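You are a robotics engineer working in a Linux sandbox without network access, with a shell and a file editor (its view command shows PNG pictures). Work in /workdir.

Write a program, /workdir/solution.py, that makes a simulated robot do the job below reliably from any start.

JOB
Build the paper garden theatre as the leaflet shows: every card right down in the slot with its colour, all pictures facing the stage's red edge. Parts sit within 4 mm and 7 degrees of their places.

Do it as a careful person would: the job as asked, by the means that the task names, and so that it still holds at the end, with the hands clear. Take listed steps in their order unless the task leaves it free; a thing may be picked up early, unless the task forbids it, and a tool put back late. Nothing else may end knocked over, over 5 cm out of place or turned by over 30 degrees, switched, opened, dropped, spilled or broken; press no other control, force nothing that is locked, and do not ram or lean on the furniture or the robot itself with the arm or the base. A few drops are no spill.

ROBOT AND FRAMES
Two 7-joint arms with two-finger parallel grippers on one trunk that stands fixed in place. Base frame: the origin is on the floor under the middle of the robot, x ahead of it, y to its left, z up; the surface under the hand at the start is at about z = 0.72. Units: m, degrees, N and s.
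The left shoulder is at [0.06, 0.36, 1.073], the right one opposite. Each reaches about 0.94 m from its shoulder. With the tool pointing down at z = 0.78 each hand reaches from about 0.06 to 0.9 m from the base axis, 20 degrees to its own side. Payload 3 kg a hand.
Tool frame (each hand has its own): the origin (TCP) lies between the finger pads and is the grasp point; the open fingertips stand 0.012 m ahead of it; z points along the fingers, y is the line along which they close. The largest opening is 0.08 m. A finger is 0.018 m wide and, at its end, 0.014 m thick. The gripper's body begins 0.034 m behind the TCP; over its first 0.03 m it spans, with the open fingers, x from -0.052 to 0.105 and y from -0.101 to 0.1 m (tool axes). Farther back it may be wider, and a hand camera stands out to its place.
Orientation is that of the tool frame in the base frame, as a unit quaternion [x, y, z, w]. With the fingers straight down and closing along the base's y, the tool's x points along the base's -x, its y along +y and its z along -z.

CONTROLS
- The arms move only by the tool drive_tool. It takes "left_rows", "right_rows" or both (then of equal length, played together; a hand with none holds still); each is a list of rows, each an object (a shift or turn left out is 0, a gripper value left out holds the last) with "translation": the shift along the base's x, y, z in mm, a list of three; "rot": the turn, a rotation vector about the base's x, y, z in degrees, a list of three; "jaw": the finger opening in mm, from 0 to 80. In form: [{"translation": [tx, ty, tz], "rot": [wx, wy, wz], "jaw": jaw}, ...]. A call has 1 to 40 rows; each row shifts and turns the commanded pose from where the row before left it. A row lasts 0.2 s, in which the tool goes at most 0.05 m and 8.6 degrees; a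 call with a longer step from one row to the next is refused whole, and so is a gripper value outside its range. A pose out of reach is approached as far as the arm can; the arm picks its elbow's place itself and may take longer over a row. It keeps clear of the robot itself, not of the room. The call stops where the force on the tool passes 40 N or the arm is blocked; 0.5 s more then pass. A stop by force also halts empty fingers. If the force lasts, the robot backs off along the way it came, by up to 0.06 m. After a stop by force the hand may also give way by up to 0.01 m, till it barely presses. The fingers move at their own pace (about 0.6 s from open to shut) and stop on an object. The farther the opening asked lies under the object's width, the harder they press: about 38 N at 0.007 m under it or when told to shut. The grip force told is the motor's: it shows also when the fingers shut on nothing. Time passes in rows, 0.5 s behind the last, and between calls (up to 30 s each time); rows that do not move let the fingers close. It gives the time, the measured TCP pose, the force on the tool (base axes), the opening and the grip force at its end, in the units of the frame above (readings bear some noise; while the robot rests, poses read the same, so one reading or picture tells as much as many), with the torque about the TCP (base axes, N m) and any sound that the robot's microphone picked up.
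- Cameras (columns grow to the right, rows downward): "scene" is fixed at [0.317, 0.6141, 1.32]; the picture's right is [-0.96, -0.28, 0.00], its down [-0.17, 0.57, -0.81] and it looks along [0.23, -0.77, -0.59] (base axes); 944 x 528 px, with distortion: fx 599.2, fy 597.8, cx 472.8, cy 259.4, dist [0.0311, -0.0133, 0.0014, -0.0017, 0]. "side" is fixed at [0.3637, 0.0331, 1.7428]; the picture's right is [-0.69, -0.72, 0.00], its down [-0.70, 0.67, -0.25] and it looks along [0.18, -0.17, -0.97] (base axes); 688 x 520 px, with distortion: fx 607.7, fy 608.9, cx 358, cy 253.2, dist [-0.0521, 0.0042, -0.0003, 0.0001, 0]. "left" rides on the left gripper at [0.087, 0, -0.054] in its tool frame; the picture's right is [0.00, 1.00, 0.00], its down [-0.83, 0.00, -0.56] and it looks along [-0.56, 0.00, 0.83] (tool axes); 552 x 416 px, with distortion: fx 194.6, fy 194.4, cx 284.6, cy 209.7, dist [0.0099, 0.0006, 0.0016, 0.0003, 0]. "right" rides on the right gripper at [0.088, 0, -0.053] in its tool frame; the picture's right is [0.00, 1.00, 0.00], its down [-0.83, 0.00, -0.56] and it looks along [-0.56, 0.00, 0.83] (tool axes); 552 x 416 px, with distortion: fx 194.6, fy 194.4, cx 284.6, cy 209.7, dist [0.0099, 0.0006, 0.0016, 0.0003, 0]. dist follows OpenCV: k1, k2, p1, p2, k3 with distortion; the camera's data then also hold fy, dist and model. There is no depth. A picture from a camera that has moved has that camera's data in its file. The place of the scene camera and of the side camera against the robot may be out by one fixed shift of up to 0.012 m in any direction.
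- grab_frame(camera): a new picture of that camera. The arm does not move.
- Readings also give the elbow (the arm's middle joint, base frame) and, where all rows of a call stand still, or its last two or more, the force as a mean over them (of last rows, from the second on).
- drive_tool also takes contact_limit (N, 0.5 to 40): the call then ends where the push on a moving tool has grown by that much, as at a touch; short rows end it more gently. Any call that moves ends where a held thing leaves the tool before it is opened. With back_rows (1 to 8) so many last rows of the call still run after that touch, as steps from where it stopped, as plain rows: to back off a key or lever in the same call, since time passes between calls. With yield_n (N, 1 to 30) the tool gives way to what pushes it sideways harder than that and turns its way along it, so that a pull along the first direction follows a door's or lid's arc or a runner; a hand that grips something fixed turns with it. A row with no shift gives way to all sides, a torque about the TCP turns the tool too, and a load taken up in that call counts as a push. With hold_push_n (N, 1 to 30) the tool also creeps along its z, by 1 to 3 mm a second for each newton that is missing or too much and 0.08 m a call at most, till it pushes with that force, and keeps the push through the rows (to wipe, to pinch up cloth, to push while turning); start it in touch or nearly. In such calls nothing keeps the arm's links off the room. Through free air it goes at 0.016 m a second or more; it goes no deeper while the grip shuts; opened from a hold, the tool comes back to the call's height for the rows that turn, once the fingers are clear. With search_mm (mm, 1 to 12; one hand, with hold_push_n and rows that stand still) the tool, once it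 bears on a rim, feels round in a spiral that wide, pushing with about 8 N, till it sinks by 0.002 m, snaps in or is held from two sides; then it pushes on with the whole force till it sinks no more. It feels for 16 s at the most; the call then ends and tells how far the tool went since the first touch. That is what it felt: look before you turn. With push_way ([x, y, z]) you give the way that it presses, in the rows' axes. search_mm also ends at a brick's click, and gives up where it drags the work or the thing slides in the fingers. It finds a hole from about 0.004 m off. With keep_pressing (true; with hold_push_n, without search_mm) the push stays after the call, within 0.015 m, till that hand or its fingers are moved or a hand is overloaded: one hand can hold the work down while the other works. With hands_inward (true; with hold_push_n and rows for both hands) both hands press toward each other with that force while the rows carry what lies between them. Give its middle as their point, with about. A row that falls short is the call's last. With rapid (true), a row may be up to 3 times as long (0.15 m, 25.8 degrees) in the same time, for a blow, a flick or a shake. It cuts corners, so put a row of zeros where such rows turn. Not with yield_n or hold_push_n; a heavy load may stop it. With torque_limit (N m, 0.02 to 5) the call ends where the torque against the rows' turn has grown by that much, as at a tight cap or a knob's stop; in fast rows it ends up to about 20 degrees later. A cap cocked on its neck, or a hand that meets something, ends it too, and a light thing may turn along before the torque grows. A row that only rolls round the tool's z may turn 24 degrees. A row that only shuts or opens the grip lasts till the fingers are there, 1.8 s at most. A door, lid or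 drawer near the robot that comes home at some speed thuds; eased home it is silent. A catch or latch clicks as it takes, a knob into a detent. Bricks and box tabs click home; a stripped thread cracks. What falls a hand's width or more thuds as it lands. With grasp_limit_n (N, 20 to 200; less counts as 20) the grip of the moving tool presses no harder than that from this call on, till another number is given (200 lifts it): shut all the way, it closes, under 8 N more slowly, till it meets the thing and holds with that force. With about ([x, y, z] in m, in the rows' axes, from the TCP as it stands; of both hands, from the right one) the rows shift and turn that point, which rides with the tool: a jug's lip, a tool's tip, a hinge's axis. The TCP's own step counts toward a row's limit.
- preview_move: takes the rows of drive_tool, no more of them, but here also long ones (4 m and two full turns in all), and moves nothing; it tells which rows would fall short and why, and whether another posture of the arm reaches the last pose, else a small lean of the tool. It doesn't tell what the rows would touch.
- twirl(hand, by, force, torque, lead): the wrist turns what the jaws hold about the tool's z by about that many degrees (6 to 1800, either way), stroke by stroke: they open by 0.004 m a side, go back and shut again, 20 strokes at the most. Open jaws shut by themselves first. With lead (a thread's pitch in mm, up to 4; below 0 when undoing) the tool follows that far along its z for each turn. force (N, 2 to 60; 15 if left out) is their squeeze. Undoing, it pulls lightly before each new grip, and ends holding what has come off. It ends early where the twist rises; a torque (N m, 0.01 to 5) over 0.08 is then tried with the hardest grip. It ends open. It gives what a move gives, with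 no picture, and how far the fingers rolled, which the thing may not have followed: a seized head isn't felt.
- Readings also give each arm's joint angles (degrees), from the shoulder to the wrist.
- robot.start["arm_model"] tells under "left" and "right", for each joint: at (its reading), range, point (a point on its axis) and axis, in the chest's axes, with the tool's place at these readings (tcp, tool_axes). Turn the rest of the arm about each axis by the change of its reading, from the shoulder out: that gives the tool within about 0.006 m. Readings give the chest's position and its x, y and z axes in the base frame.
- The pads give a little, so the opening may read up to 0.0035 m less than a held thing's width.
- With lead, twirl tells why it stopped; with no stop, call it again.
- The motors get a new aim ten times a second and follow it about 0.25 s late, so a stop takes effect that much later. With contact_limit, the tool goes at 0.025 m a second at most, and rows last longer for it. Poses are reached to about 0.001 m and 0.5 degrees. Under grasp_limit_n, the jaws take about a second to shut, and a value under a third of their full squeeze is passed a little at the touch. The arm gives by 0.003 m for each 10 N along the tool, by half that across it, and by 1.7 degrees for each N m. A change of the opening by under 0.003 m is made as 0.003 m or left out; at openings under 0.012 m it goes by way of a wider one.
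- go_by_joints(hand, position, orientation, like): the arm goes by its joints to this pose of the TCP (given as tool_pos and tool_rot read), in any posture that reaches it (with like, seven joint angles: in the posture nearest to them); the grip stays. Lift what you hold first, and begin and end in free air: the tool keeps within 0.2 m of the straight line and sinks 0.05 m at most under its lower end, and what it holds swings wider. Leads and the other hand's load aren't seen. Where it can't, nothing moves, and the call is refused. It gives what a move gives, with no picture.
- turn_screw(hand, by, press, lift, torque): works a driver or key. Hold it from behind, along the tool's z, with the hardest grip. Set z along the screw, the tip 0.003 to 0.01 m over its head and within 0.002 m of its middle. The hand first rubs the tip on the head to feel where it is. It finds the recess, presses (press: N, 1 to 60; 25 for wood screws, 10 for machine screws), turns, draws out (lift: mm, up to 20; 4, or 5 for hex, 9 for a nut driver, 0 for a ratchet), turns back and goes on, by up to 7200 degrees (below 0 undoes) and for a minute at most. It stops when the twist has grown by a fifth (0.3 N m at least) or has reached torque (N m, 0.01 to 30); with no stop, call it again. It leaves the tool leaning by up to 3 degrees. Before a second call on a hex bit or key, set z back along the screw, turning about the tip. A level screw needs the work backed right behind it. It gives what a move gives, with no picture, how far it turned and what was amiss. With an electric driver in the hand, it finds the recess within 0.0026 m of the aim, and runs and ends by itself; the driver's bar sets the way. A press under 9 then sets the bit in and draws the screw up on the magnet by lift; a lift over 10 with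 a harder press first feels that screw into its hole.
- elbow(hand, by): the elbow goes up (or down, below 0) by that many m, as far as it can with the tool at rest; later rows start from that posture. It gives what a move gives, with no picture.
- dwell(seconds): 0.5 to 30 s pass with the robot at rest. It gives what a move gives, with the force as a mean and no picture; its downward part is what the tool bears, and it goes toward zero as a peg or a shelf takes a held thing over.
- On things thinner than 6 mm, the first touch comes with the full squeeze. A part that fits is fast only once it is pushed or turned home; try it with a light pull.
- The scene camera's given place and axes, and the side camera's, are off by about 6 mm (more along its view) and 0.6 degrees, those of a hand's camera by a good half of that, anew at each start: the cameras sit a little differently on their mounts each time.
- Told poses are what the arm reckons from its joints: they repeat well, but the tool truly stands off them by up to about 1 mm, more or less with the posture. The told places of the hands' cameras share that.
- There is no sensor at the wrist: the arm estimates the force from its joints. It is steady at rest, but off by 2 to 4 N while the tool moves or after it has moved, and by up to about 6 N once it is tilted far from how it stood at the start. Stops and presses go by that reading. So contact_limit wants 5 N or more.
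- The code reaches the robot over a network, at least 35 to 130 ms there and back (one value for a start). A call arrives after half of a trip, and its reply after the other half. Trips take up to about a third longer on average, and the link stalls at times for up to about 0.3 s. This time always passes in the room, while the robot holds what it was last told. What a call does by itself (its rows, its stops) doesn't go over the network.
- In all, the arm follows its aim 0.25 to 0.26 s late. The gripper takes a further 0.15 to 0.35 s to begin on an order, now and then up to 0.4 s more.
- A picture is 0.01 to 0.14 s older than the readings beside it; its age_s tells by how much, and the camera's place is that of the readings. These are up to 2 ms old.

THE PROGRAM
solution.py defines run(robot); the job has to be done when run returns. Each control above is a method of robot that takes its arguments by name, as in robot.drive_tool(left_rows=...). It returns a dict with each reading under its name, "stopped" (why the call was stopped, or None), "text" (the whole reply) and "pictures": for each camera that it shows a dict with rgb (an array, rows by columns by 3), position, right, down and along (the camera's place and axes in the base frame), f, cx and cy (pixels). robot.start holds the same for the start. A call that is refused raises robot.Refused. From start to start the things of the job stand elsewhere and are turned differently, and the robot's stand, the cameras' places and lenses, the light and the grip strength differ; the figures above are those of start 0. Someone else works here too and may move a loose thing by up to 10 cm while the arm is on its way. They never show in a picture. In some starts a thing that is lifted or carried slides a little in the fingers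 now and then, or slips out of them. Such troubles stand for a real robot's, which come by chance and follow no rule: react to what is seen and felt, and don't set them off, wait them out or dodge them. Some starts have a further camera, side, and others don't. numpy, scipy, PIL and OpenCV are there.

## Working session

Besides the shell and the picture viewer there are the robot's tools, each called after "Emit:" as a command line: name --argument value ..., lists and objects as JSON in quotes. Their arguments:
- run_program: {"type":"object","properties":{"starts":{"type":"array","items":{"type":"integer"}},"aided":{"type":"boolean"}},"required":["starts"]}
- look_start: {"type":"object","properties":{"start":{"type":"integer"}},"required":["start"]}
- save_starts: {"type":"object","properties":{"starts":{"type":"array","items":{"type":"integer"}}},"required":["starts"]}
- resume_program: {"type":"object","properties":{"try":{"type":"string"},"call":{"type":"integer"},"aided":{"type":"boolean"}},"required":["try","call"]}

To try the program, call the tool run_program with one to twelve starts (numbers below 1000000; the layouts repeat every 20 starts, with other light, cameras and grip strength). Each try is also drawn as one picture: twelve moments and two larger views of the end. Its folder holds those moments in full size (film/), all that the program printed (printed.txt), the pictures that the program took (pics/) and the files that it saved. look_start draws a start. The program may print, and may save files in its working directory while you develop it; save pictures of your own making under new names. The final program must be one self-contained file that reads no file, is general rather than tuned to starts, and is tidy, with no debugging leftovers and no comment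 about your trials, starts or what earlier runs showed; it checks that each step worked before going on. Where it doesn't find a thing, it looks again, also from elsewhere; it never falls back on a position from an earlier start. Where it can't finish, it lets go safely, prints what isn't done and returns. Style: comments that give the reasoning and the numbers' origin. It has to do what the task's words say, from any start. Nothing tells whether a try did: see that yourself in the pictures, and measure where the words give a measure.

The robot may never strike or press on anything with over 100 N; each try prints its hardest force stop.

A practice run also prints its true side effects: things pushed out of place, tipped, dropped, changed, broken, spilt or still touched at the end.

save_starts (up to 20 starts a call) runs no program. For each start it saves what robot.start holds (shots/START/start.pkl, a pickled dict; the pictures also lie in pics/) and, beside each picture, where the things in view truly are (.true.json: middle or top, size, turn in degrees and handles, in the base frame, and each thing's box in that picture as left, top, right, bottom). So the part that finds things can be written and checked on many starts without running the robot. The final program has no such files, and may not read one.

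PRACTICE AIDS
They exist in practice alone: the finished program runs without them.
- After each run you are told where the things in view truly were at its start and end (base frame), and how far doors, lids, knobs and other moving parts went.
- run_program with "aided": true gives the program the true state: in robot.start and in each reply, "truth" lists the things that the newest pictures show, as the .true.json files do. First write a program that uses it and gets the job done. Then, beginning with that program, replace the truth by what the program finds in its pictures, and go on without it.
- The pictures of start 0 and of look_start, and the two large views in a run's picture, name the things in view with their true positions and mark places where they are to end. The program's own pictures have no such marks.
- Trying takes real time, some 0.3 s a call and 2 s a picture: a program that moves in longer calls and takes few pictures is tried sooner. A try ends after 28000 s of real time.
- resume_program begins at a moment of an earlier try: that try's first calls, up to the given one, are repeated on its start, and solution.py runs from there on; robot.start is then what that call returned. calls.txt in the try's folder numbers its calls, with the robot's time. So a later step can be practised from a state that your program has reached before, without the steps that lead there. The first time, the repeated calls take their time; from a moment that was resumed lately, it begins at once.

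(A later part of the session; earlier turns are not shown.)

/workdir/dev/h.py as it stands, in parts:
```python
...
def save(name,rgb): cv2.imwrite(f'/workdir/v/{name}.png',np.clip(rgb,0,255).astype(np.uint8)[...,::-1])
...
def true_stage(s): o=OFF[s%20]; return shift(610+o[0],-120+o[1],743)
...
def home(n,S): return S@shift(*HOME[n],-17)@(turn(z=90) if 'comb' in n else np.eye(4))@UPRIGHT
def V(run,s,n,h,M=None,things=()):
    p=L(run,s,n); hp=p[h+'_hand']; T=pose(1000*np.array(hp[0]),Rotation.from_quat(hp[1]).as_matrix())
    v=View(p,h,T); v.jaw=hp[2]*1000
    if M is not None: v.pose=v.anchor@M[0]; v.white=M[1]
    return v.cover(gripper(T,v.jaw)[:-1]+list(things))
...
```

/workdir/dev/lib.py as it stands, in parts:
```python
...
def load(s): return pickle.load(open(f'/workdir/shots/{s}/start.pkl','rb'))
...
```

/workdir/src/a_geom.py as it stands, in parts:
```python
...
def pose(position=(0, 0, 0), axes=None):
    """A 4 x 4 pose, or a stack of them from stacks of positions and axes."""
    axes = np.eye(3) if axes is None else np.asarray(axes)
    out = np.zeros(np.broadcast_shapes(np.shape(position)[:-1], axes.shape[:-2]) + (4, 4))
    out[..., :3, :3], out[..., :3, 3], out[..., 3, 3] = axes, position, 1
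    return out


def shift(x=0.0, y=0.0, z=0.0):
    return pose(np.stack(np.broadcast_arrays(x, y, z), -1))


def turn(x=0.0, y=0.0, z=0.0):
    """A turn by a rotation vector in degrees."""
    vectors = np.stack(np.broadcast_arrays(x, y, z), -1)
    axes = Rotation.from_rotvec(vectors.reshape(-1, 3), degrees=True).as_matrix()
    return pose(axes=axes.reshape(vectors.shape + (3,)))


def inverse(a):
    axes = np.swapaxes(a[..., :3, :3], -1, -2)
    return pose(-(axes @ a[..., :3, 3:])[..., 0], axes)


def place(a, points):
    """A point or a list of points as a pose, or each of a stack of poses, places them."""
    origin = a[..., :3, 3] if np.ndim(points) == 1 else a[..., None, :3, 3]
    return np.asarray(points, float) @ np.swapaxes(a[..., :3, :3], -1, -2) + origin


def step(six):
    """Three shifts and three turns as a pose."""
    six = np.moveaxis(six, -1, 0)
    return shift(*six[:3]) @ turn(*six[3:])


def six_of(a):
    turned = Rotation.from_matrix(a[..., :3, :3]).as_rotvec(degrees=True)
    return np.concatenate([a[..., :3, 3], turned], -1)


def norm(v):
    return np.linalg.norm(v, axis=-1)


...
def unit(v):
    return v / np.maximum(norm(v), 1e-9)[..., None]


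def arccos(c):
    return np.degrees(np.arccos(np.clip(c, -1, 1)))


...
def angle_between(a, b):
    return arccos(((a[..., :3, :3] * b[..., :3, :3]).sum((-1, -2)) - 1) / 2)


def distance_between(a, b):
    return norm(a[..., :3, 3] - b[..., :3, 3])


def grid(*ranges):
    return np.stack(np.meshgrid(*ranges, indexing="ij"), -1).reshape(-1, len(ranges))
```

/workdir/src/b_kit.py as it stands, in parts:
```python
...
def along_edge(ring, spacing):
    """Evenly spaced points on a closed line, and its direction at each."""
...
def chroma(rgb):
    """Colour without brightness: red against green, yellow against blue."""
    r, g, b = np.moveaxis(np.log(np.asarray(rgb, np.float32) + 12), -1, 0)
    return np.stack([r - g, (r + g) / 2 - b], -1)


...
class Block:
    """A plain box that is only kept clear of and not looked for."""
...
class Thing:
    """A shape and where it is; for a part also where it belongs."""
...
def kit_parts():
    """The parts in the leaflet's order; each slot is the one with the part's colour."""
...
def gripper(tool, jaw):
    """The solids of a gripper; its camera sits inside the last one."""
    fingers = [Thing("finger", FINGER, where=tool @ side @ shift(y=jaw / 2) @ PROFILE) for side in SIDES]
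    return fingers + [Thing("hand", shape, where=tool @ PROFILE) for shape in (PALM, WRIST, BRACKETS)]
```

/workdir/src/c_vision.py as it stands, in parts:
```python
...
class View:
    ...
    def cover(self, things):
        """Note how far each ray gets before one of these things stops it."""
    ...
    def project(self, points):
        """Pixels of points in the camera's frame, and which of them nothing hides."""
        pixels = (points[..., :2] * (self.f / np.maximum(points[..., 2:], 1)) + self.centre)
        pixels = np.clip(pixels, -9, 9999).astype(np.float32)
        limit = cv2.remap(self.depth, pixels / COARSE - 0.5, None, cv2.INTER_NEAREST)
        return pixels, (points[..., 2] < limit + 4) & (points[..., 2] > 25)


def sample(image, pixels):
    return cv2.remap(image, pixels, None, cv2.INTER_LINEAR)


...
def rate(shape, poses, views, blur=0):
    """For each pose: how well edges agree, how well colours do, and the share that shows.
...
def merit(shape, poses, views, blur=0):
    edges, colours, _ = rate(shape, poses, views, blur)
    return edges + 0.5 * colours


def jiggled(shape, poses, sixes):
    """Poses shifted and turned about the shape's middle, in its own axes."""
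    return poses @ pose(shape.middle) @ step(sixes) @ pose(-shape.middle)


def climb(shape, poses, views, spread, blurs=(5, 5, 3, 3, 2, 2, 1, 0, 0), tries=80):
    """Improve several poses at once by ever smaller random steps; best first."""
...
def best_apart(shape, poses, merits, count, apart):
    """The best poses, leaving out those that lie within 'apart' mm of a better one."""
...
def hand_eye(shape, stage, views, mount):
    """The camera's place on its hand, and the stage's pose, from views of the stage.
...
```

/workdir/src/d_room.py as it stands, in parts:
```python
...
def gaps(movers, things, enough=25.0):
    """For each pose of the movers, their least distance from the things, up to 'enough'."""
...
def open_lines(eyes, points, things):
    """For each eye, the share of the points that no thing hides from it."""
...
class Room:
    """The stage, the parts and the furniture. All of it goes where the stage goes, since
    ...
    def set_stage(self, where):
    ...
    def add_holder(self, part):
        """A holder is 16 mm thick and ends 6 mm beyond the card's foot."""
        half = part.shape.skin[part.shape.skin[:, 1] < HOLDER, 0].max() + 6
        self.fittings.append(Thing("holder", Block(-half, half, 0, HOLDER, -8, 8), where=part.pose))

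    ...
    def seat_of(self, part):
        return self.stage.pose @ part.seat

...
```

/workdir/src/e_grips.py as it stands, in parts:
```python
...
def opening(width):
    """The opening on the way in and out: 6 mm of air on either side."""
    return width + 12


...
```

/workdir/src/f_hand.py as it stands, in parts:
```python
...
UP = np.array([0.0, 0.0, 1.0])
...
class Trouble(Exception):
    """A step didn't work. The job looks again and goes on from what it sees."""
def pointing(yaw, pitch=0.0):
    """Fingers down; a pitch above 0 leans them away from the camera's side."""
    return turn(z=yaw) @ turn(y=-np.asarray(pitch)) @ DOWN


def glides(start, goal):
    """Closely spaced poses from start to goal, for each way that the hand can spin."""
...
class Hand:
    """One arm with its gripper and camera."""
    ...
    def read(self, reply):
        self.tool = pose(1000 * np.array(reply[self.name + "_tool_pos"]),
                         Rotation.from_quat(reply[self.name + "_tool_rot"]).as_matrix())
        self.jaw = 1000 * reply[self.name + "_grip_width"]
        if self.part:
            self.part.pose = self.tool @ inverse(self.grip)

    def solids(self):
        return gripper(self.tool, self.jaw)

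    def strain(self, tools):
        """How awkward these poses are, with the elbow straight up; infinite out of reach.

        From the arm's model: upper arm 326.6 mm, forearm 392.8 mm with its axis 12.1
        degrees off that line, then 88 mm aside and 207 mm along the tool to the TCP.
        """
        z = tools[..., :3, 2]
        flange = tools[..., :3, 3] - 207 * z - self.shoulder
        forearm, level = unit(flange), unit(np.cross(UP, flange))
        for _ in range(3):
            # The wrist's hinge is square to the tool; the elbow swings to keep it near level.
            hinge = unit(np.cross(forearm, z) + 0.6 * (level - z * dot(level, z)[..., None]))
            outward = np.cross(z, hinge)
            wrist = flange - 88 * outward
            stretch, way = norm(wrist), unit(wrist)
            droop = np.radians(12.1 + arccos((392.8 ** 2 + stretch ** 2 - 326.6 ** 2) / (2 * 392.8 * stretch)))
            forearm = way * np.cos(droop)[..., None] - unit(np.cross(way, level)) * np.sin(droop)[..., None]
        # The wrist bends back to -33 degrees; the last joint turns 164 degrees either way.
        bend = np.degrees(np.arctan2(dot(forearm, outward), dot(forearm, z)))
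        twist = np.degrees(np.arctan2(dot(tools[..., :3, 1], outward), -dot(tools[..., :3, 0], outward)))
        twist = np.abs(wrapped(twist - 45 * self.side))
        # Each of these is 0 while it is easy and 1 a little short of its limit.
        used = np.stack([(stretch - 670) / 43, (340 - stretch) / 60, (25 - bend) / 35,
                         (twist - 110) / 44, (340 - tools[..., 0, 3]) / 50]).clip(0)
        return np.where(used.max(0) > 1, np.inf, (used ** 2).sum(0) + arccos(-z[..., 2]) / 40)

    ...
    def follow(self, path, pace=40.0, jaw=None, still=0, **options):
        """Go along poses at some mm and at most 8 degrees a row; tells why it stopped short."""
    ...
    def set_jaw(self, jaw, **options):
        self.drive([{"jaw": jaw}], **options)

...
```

```bash
cd /workdir; cat > src/g_crew.py <<'EOF'


# ---------------------------------------------------------------------------
# Moving about and looking
# ---------------------------------------------------------------------------

MARGIN = 12.0   # air round a hand and its load on the way
SURE = 0.6      # a part that is there has a merit of 0.7 to 1.2; clutter has less


def cheapest(costs, extra, count=1):
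    """The cheapest options and their totals. The slow extra cost is worked out only
    for as many as may still win by a clear step."""
    order = np.argsort(costs)[:np.isfinite(costs).sum()]
    totals = np.full(len(costs), np.inf)
    for first in range(0, len(order), 60):
        batch = order[first:first + 60]
        if (totals < costs[batch[0]] + 0.25).sum() >= count:
            break
        totals[batch] = costs[batch] + extra(batch)
    best = np.argsort(totals)[:min(count, np.isfinite(totals).sum())]
    return best, totals[best]


class Crew:
    """Both hands in the room: they get about in it and measure what is there."""

    def __init__(self, robot):
        self.room = Room()
        self.hands = [Hand(robot, name) for name in ("right", "left")]
        self.hands[0].other, self.hands[1].other = self.hands[::-1]

    def obstacles(self, hand):
        things = self.room.kit(hand.part) + self.room.furniture + hand.other.solids()
        for part in self.room.parts:
            if part.pose is None and part.last is not None:
                # A fallen part may stand anywhere near, so keep above its height there.
                zone = Block(-150, 150, -150, 150, -STAGE_HEIGHT, part.shape.high[1])
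                things.append(Thing("doubt", zone, where=shift(*part.last[:2, 3], self.room.stage.pose[2, 3])))
        return things

    def air(self, hand, tools, things=None):
        """The room round a hand and its load at each of these poses."""
        movers = gripper(tools, hand.jaw)
        if hand.part:
            movers.append(Thing("load", hand.part.shape, where=tools @ inverse(hand.grip)))
        return gaps(movers, self.obstacles(hand) if things is None else things, MARGIN)

    def way(self, hand, goal):
        """Legs to a pose: straight if that is free, else up, across and down."""
        def free(path, need, things=None):
            return (np.isfinite(hand.strain(path, 1.12)[1:]).all()
                    and self.air(hand, path, things).min() >= need)

        start = hand.tool
        for path in glides(start, goal):
            if free(path, MARGIN):
                return [path]
        snug = min(self.air(hand, goal[None])[0], 3.0) - 0.5
        for level in max(start[2, 3], goal[2, 3]) + np.arange(0, 250, 10):
            first, last = shift(z=level - start[2, 3]) @ start, shift(z=level - goal[2, 3]) @ goal
            rise, fall = next(glides(start, first)), next(glides(last, goal))
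            for path in glides(first, last):
                # Straight up is the way out of anywhere, unless the other hand is there.
                if free(path, MARGIN) and free(fall, snug) and free(rise, 2.0, hand.other.solids()):
                    return [rise, path, fall]
        raise Trouble(f"the {hand.name} hand has no free way")

    def travel(self, hand, goal):
        pace = 25.0 if hand.part else 40.0
        legs = self.way(hand, goal)
        for path in legs:
            for _ in range(3):
                if distance_between(hand.tool, path[-1]) < 2.5 and angle_between(hand.tool, path[-1]) < 1:
                    break
                # Rows count from the commanded pose, so the start's small error goes along.
                if hand.follow(path, pace, still=2 * (path is legs[-1])):
                    raise Trouble(f"the {hand.name} hand was stopped on its way")
                path = next(glides(hand.tool, path[-1]))
            else:
                raise Trouble(f"the {hand.name} hand doesn't get there")

    def park(self, hand):
        self.travel(hand, hand.rest)

    def view_from(self, hand, tool):
        self.travel(hand, tool)
        return hand.view()

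    def screen(self, views, target):
        """Mark in the views what other things hide of the target."""
        return [view.cover(view.fixed + self.room.kit(target)) for view in views]

    def viewpoints(self, hand, points, front, like, distance, count, target=None):
        """Poses from which a hand's camera shows most of a flat patch, each from another
        side, with the hand turned as nearly 'like' a given pose as may be."""
        bearing, slope = np.radians(grid(np.arange(0, 360, 20), [15, 30, 45, 60, 75]).T)
        ways = np.c_[np.cos(slope) * np.cos(bearing), np.cos(slope) * np.sin(bearing), np.sin(slope)]
        ways, far = np.tile(ways, (3, 1)), np.repeat([1.0, 1.3, 1.7], len(ways))
        eyes = points.mean(0) + ways * (distance * far)[:, None]
        shown = open_lines(eyes, points, self.room.kit(target) + hand.other.solids())
        facing = ways @ front
        worth = shown * (0.2 + np.maximum(facing, -0.8 * facing)) / far
        turns = np.r_[like[None], pointing(*grid(np.arange(0, 360, 30), [-20, 0, 20]).T)][:, :3, :3]
        tools = pose(eyes[:, None] - turns @ hand.mount[:3, 3], turns)
        # The fingers fill the picture from 19 degrees under its middle.
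        seen = place(inverse(tools @ hand.mount), points.mean(0))
        eye, kind = np.nonzero((np.abs(seen[..., 0]) < 0.7 * seen[..., 2])
                               & (np.abs(seen[..., 1] + 0.25 * seen[..., 2]) < 0.35 * seen[..., 2]))
        tools = tools[eye, kind]
        costs = hand.strain(tools) / 5 + angle_between(tools, like) / 300 - np.log(worth[eye] + 1e-3)
        chosen = []
        for _ in range(count):
            best, _ = cheapest(costs, lambda i: np.where(self.air(hand, tools[i]) < MARGIN, np.inf, 0))
            if len(best):
                chosen.append(tools[best[0]])
                costs[arccos(ways[eye] @ ways[eye[best[0]]]) < 40] = np.inf
        if len(chosen) < 2:
            raise Trouble(f"the {hand.name} hand finds no place to look from")
        return chosen

    def look(self, hand, part, where, like):
        """Two close views of a part that is taken to be at 'where'."""
        shape = part.shape
        points = place(where, np.c_[shape.spots, np.zeros(len(shape.spots))])
        tools = self.viewpoints(hand, points, where[:3, 2], like, 85 + shape.span / 2, 2, part)
        tools.sort(key=lambda tool: distance_between(tool, hand.tool))
        return [self.view_from(hand, tool) for tool in tools]

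    def measure(self, part, views, guess):
        """The part's pose near a guess, or None where the views don't show it."""
        shape, views = part.shape, self.screen(views, part)
        starts = guess, climb(shape, [guess] * 4, views, 4.0)[0][0]
        fits = [fit(shape, start, views, (5, 5, 5, 5, 5, 5))[0] for start in starts]
        merits = merit(shape, np.array(fits), views) + (0.03, 0)
        where = fits[merits.argmax()]
        # Most cards stand or lie level, and knowing that makes the rest more exact.
        axis = np.abs(where[2, :3]).argmax()
        lean = np.cross(where[2, :3], np.eye(3)[axis] * np.sign(where[2, axis]))
        if norm(lean) < np.sin(np.radians(6)):
            level = jiggled(shape, where, np.r_[0, 0, 0, -np.degrees(lean)])
            level = fit(shape, level, views, np.r_[5, 5, 5, np.where(np.arange(3) == axis, 5, 0.02)])[0]
            if merit(shape, level[None], views)[0] > merits.max() - 0.06:
                where = level
        return where if merits.max() > SURE else None

    def register(self, views):
        """Measure the stage anew: the board creeps, and each posture has its own error."""
        stage = self.room.stage
        where = fit(stage.shape, stage.pose, self.screen(views, stage), (3, 3, 0.5, 0.02, 0.02, 1),
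                    (10, 8, 6, 5, 4, 3, 3))[0]
        found = rate(stage.shape, where[None], views)[0][0] > 0.3
        if found:
            self.room.set_stage(where)
        return found

    def find_stage(self):
        """Search the table from high above all that stands on it."""
        shape, hand, views = self.room.stage.shape, self.hands[0], []
        x, y, yaw = grid(np.arange(380, 900, 6), np.arange(-450, 300, 6), np.arange(0, 360, 6)).T
        places = shift(x, y, 720 + BOARD + STAGE_HEIGHT) @ turn(z=yaw)
        for pair in (((560, -280), (560, -20)), ((660, -150), (460, -150)), ((600, 100), (600, -400))):
            for spot in pair:
                view = self.view_from(hand, shift(*spot, 1060) @ pointing(0, -15))
                views.append(view.cover(view.fixed))
            hopes = best_apart(shape, places, merit(shape, places, views[-2:], 4), 12, 15)
            hopes, merits = climb(shape, hopes, views, np.array([4, 4, 2, 0, 0, 3]))
            if merits[0] > 0.5:
                self.room.set_stage(hopes[0])
                return
        raise Trouble("the stage is not to be seen")

    def circle_stage(self, hand):
        """Views of the stage with the hand spun and leant, all above the tallest card."""
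        spot = place(self.room.stage.pose, (-10, 0, TALLEST + 31))
        outward = unit((spot - hand.shoulder) * (1, 1, 0))
        yaw = np.degrees(np.arctan2(outward[1], outward[0]))
        while hand.strain(pose(spot) @ pointing(yaw)) > 0.3 and dot(spot - hand.shoulder, outward) > 600:
            spot -= 5 * outward
        tools = [pose(spot - back * outward + up * UP) @ pointing(yaw + spin, pitch)
                 for spin, pitch, back, up in ((-90, 0, 0, 0), (-45, 0, 50, 70), (0, 0, 0, 0), (0, 22, 50, 0),
                                               (0, -25, 70, 20), (45, 0, 50, 70), (90, 0, 0, 0))]
        return [self.view_from(hand, tool) for tool in tools if np.isfinite(hand.strain(tool))]

    def calibrate(self, hand, views):
        """Find the camera's true mount, and its colour cast from the stage's green."""
        stage = self.room.stage
        hand.mount, where = hand_eye(stage.shape, stage.pose, self.screen(views, stage), views[0].told_mount)
        self.room.set_stage(where)
        spots, greens = np.c_[stage.shape.spots, np.zeros(len(stage.shape.spots))], []
        for view in views:
            pixels, shows = view.project(place(inverse(view.pose) @ where, spots)[None])
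            greens.append(sample(view.chroma, pixels)[shows])
        hand.white = np.median(np.vstack(greens), 0) - chroma(LAWN)

    def sweep(self, hand, height, spin):
        """Views over this hand's half of the board, from wherever the hand has room."""
        views = []
        for x, y in ((-260, 170), (-160, 170), (-60, 170), (-60, 320), (-160, 320), (-260, 320)):
            axes = (self.room.stage.pose @ pointing(-spin * hand.side, 10))[:3, :3]
            eye = place(self.room.stage.pose, (x + spin, (y + spin) * hand.side, height))
            tool = pose(eye - axes @ hand.mount[:3, 3], axes)
            if np.isfinite(hand.strain(tool)) and self.air(hand, tool[None])[0] >= MARGIN:
                views.append(self.view_from(hand, tool))
        return views

    def find_standing(self, group, views):
        """Find parts of one kind that stand on the board. The clearest is taken first, so
        that what it hides is known when the next is looked for."""
        x, y, yaw = grid(np.arange(*BOARD_X, 5), np.arange(*BOARD_Y, 5), [0, 90, 180, 270]).T
        places = self.room.stage.pose @ shift(x, y, -STAGE_HEIGHT) @ turn(z=yaw) @ UPRIGHT
        hopes = {part: places for part in group if part.pose is None}
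        while hopes:
            views, finds = self.screen(views, None), {}
            for part, poses in hopes.items():
                feet = place(poses, (0, HOLDER / 2, 0))
                poses = poses[np.min([thing.shape.gap(place(inverse(thing.pose), feet))
                                      for thing in self.room.kit()], 0) > 15]
                merits = merit(part.shape, poses, views, 4)
                hopes[part] = poses[np.argsort(-merits)[:2000]]
                finds[part] = climb(part.shape, best_apart(part.shape, poses, merits, 8, 15), views,
                                    np.array([3, 0.5, 3, 0, 2, 0]), (4, 3, 2, 1, 0, 0), 30)
            part = max(finds, key=lambda part: finds[part][1][0])
            if finds[part][1][0] < SURE:
                break
            part.pose = finds[part][0][0]
            del hopes[part]
        # Cards of one kind look much alike, so deal the places out again, all at once.
        found = [part for part in group if part.pose is not None]
        table = np.zeros((len(found), len(found)))
        for row, tenant in zip(table, found):
            self.screen(views, tenant)
            row[:] = [merit(part.shape, tenant.pose[None], views, 1)[0] for part in found]
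        for where, index in zip([part.pose for part in found], linear_sum_assignment(-table)[1]):
            found[index].pose = where

    def survey(self):
        """Find the stage, calibrate both cameras and find the parts."""
        for hand in self.hands[::-1]:
            self.park(hand)
        self.find_stage()
        circles, parts = {}, self.room.parts
        for hand in self.hands:
            circles[hand] = self.circle_stage(hand)
            self.calibrate(hand, circles[hand])
            self.park(hand)
        # The big parts are found from high up; then it is safe to go low for the small ones.
        for groups, height in (((parts[10:15], parts[15:17], parts[17:]), 217), ((parts[:10],), 142)):
            views = []
            for spin in (0, 45):
                if any(part.pose is None for group in groups for part in group):
                    for hand in self.hands:
                        views += self.sweep(hand, height, spin)
                        self.park(hand)
                    for group in groups:
                        self.find_standing(group, views)
        for part in parts:
            if part.pose is not None:
                self.room.add_holder(part)
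        for hand in self.hands[::-1]:
            self.calibrate(hand, circles[hand])
            hand.set_jaw(opening(CARD))

    def likely_poses(self, part, centre, count):
        """Random poses of a fallen part near a place, each let down onto what is there."""
        room, shape, dice = self.room, part.shape, np.random.default_rng(1)
        corner, heights = centre[:2] - 400, np.zeros((400, 400), np.float32)
        outlines = [place(thing.pose, thing.shape.skin) for thing in room.kit(part) + room.furniture[:2]]
        for points in sorted(outlines, key=lambda points: points[:, 2].max()):
            hull = cv2.convexHull(np.int32((points[:, :2] - corner) / 2))
            cv2.fillConvexPoly(heights, hull, float(points[:, 2].max()))
        # Most lie flat, many lean a little on something, a few stand or lean steeply.
        kind = dice.choice(4, count, p=(0.4, 0.25, 0.1, 0.25))
        slope = np.choose(kind, (0, dice.uniform(3, 30, count), 90, dice.uniform(30, 90, count)))
        roll = np.where(kind == 2, dice.choice([0, 0, 90, 180, 270], count), dice.uniform(0, 360, count))
        poses = (shift(*(centre[:2] + dice.normal(0, 55, (count, 2)).clip(-200, 200)).T)
                 @ turn(z=dice.uniform(0, 360, count)) @ turn(x=slope) @ turn(z=roll)
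                 @ turn(y=[0, 180])[dice.integers(2, size=count)] @ pose(-shape.middle))
        points = np.vstack([along_edge(shape.rings[-1], shape.span / 8)[0], shape.spots[::3]])
        points = place(poses, np.c_[points, np.zeros(len(points))])
        cells = np.int32((points[..., :2] - corner) / 2)
        poses[:, 2, 3] += (heights[cells[..., 1], cells[..., 0]] - points[..., 2]).max(1) + CARD / 2
        slots = [room.seat_of(part)] + [thing.pose for thing in room.fittings[1:]]
        return np.r_[poses, slots]

    def search_near(self, part, centre):
        """Look for a fallen part round a place; tells whether it was found."""
        shape = part.shape
        hand = min(self.hands, key=lambda hand: norm(hand.shoulder - centre))
        self.park(hand.other)
        ground = np.c_[centre[:2] + grid(*[np.arange(-60, 61, 20)] * 2), np.full(49, self.room.stage.pose[2, 3] + 2)]
        tools = self.viewpoints(hand, ground, UP, hand.tool, 150 + shape.span / 2, 4)
        views = self.screen([self.view_from(hand, tool) for tool in tools], part)
        poses = self.likely_poses(part, centre, 300000)
        poses, merits = climb(shape, best_apart(shape, poses, merit(shape, poses, views, 5), 60, shape.span / 7),
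                              views, np.array([4, 4, 4, 8, 8, 8]))
        solid = gaps([Thing("hope", shape, where=poses)], self.room.kit(part) + self.room.furniture) > -3
        merits -= 0.2 * ~solid
        for guess in best_apart(shape, poses[merits > SURE - 0.15], merits[merits > SURE - 0.15], 3, shape.span / 3):
            part.pose = self.measure(part, views + self.look(hand, part, guess, hand.tool), guess)
            if part.pose is not None:
                return True
        return False

    def hunt(self, part):
        """Look for a lost part where it was last, then all over the board."""
        tiles = place(self.room.stage.pose, grid([-130, 30], np.arange(-320, 321, 160), [0]))
        if part.last is not None:
            last = place(part.last, part.shape.middle)
            tiles = np.vstack([last, tiles[np.argsort(norm(tiles - last))]])
        if not any(self.search_near(part, centre) for centre in tiles):
            raise Trouble(f"the {part.name} is not to be found")
EOF
python3 - <<'EOF'
s=open('/workdir/src/f_hand.py').read()
s=s.replace("def strain(self, tools):","def strain(self, tools, limit=1.0):").replace("used.max(0) > 1,","used.max(0) > limit,")
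open('/workdir/src/f_hand.py','w').write(s)
EOF
cat > dev/t8.py <<'EOF'
exec(open('dev/h.py').read())
M=pickle.load(open('dev/M7c.pkl','rb'))
class R: start=pickle.load(open('shots/0/start.pkl','rb'))
for s in map(int,sys.argv[1:]):
    C=Crew(R); S0=true_stage(s); C.room.set_stage(S0); parts=C.room.parts
    lo=[V(7,s,f'scanr{i}','right',M[s,'right']) for i in range(6)]; hi=[V(7,s,f'scanl{i}','left',M[s,'left']) for i in range(5)]
    for v in lo+hi: v.fixed=gripper(v.tool,v.jaw)[:-1]
    for g,vs in ((parts[10:15],hi+lo),(parts[15:17],hi+lo),(parts[17:],hi+lo),(parts[:10],lo+hi)):
        t=time.time(); C.find_standing(g,vs); o=''
        for p in g:
            if p.pose is None: o+=p.name+' MISSING; '; continue
            C.screen(vs,p); o+=f"{p.name[:6]} {six_of(inverse(home(p.name,S0))@p.pose)[:3].round()} {merit(p.shape,p.pose[None],vs)[0]:.2f}; "
        print(s,round(time.time()-t),o)
EOF
python3 dev/t8.py 3 8 & python3 dev/t8.py 54 41; wait
```

```text
54 17 backdr [ 1. -0.  1.] 0.90; green  [-1.  0.  1.] 0.82; yellow [ 1. -0.  0.] 0.91; purple [-2. -0.  0.] 0.90; pink a [ 2.  0. -0.] 0.73; 
54 5 right  [ -1.  -0. -44.] 1.02; left c [-1.  0. 46.] 0.98; 
54 2 sign MISSING; 
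54 40 bird [ 0. -0. -0.] 0.82; tree [1. 0. 1.] 0.86; butter [-0.  0. -0.] 0.85; lupin [-0.  1. -0.] 0.90; tulip [-0.  0. -0.] 0.78; daisy [-0. -0. -0.] 0.73; wateri [-1. -0. -0.] 0.93; toadst [ 0. -0. -0.] 0.78; rose [ 0. -0. -0.] 0.82; gate MISSING; 
41 16 backdr [-0.  0.  1.] 0.70; green  [-1.  2.  0.] 0.82; yellow [ -0.   1. 174.] 0.93; purple arch MISSING; pink a [-4.  0. -0.] 0.82; 
41 6 right  [  0.   1. -45.] 1.03; left c [-0.  1. 45.] 1.00; 
41 3 sign MISSING; 
41 45 bird [-0. -0. -0.] 0.84; tree [-0.  1. -0.] 0.95; butter [-0.  1. -0.] 0.93; lupin [ 0.  1. -1.] 0.90; tulip [-0. -0. -1.] 0.88; daisy [ 0.  0. -1.] 0.78; wateri [ 0.  0. -1.] 0.95; toadst [ 0.  0. -1.] 0.85; rose [-0.  0. -1.] 0.84; gate [-1.  1. -1.] 0.68; 
3 17 backdr [-1. -0. -2.] 0.68; green  [ 0. -1. -2.] 0.86; yellow [ -1.  -0. 172.] 0.93; purple arch MISSING; pink a [-2. -0. -2.] 0.87; 
3 6 right  [  0.   1. -45.] 1.04; left c [-0.  1. 45.] 0.99; 
3 2 sign MISSING; 
3 40 bird [-1. -0. -0.] 0.84; tree [-1.  0.  0.] 0.85; butter [-1.  0. -0.] 0.91; lupin [-1.  0. -1.] 0.99; tulip [-1. -1. -0.] 0.92; daisy [-1.  0. -0.] 0.83; wateri [-1.  0. -0.] 0.96; toadst [-1. -0. -0.] 0.81; rose [-1.  0.  0.] 0.80; gate MISSING; 
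8 16 backdr [-0.  0.  1.] 0.86; green  [-1.  2.  1.] 0.82; yellow [-0.  0.  0.] 0.90; purple [-2.  1. -1.] 0.98; pink a [-1.  1. -0.] 0.85; 
8 5 right  [ -1.  -0. -44.] 1.03; left c [-0. -0. 46.] 0.99; 
8 2 sign MISSING; 
8 46 bird [-1.  0.  1.] 0.88; tree [-0.  0.  1.] 0.89; butter [-1.  0.  1.] 0.85; lupin [-1.  0.  0.] 0.95; tulip [-1. -0. -0.] 0.89; daisy [-1. -0. -0.] 0.86; wateri [-1. -1. -0.] 0.95; toadst [-1. -0.  0.] 0.87; rose [-1. -0.  0.] 0.89; gate [-1.  0.  1.] 0.62; 
```

```bash
cd /workdir; cat > dev/t7.py <<'EOF'
exec(open('dev/h.py').read())
M=pickle.load(open('dev/M7c.pkl','rb')); parts=kit_parts(); ims=[]
for s,n,h in ((3,'scanr4','right'),(54,'scanr5','right'),(3,'scanl0','left'),(41,'scanl1','left')):
    v=V(7,s,n,h,M[s,h]); ims.append(v.rgb[60:560,150:950])
save('a',np.vstack([np.hstack(ims[:2]),np.hstack(ims[2:])]))
EOF
python3 dev/t7.py
```

```text
(no output)
```

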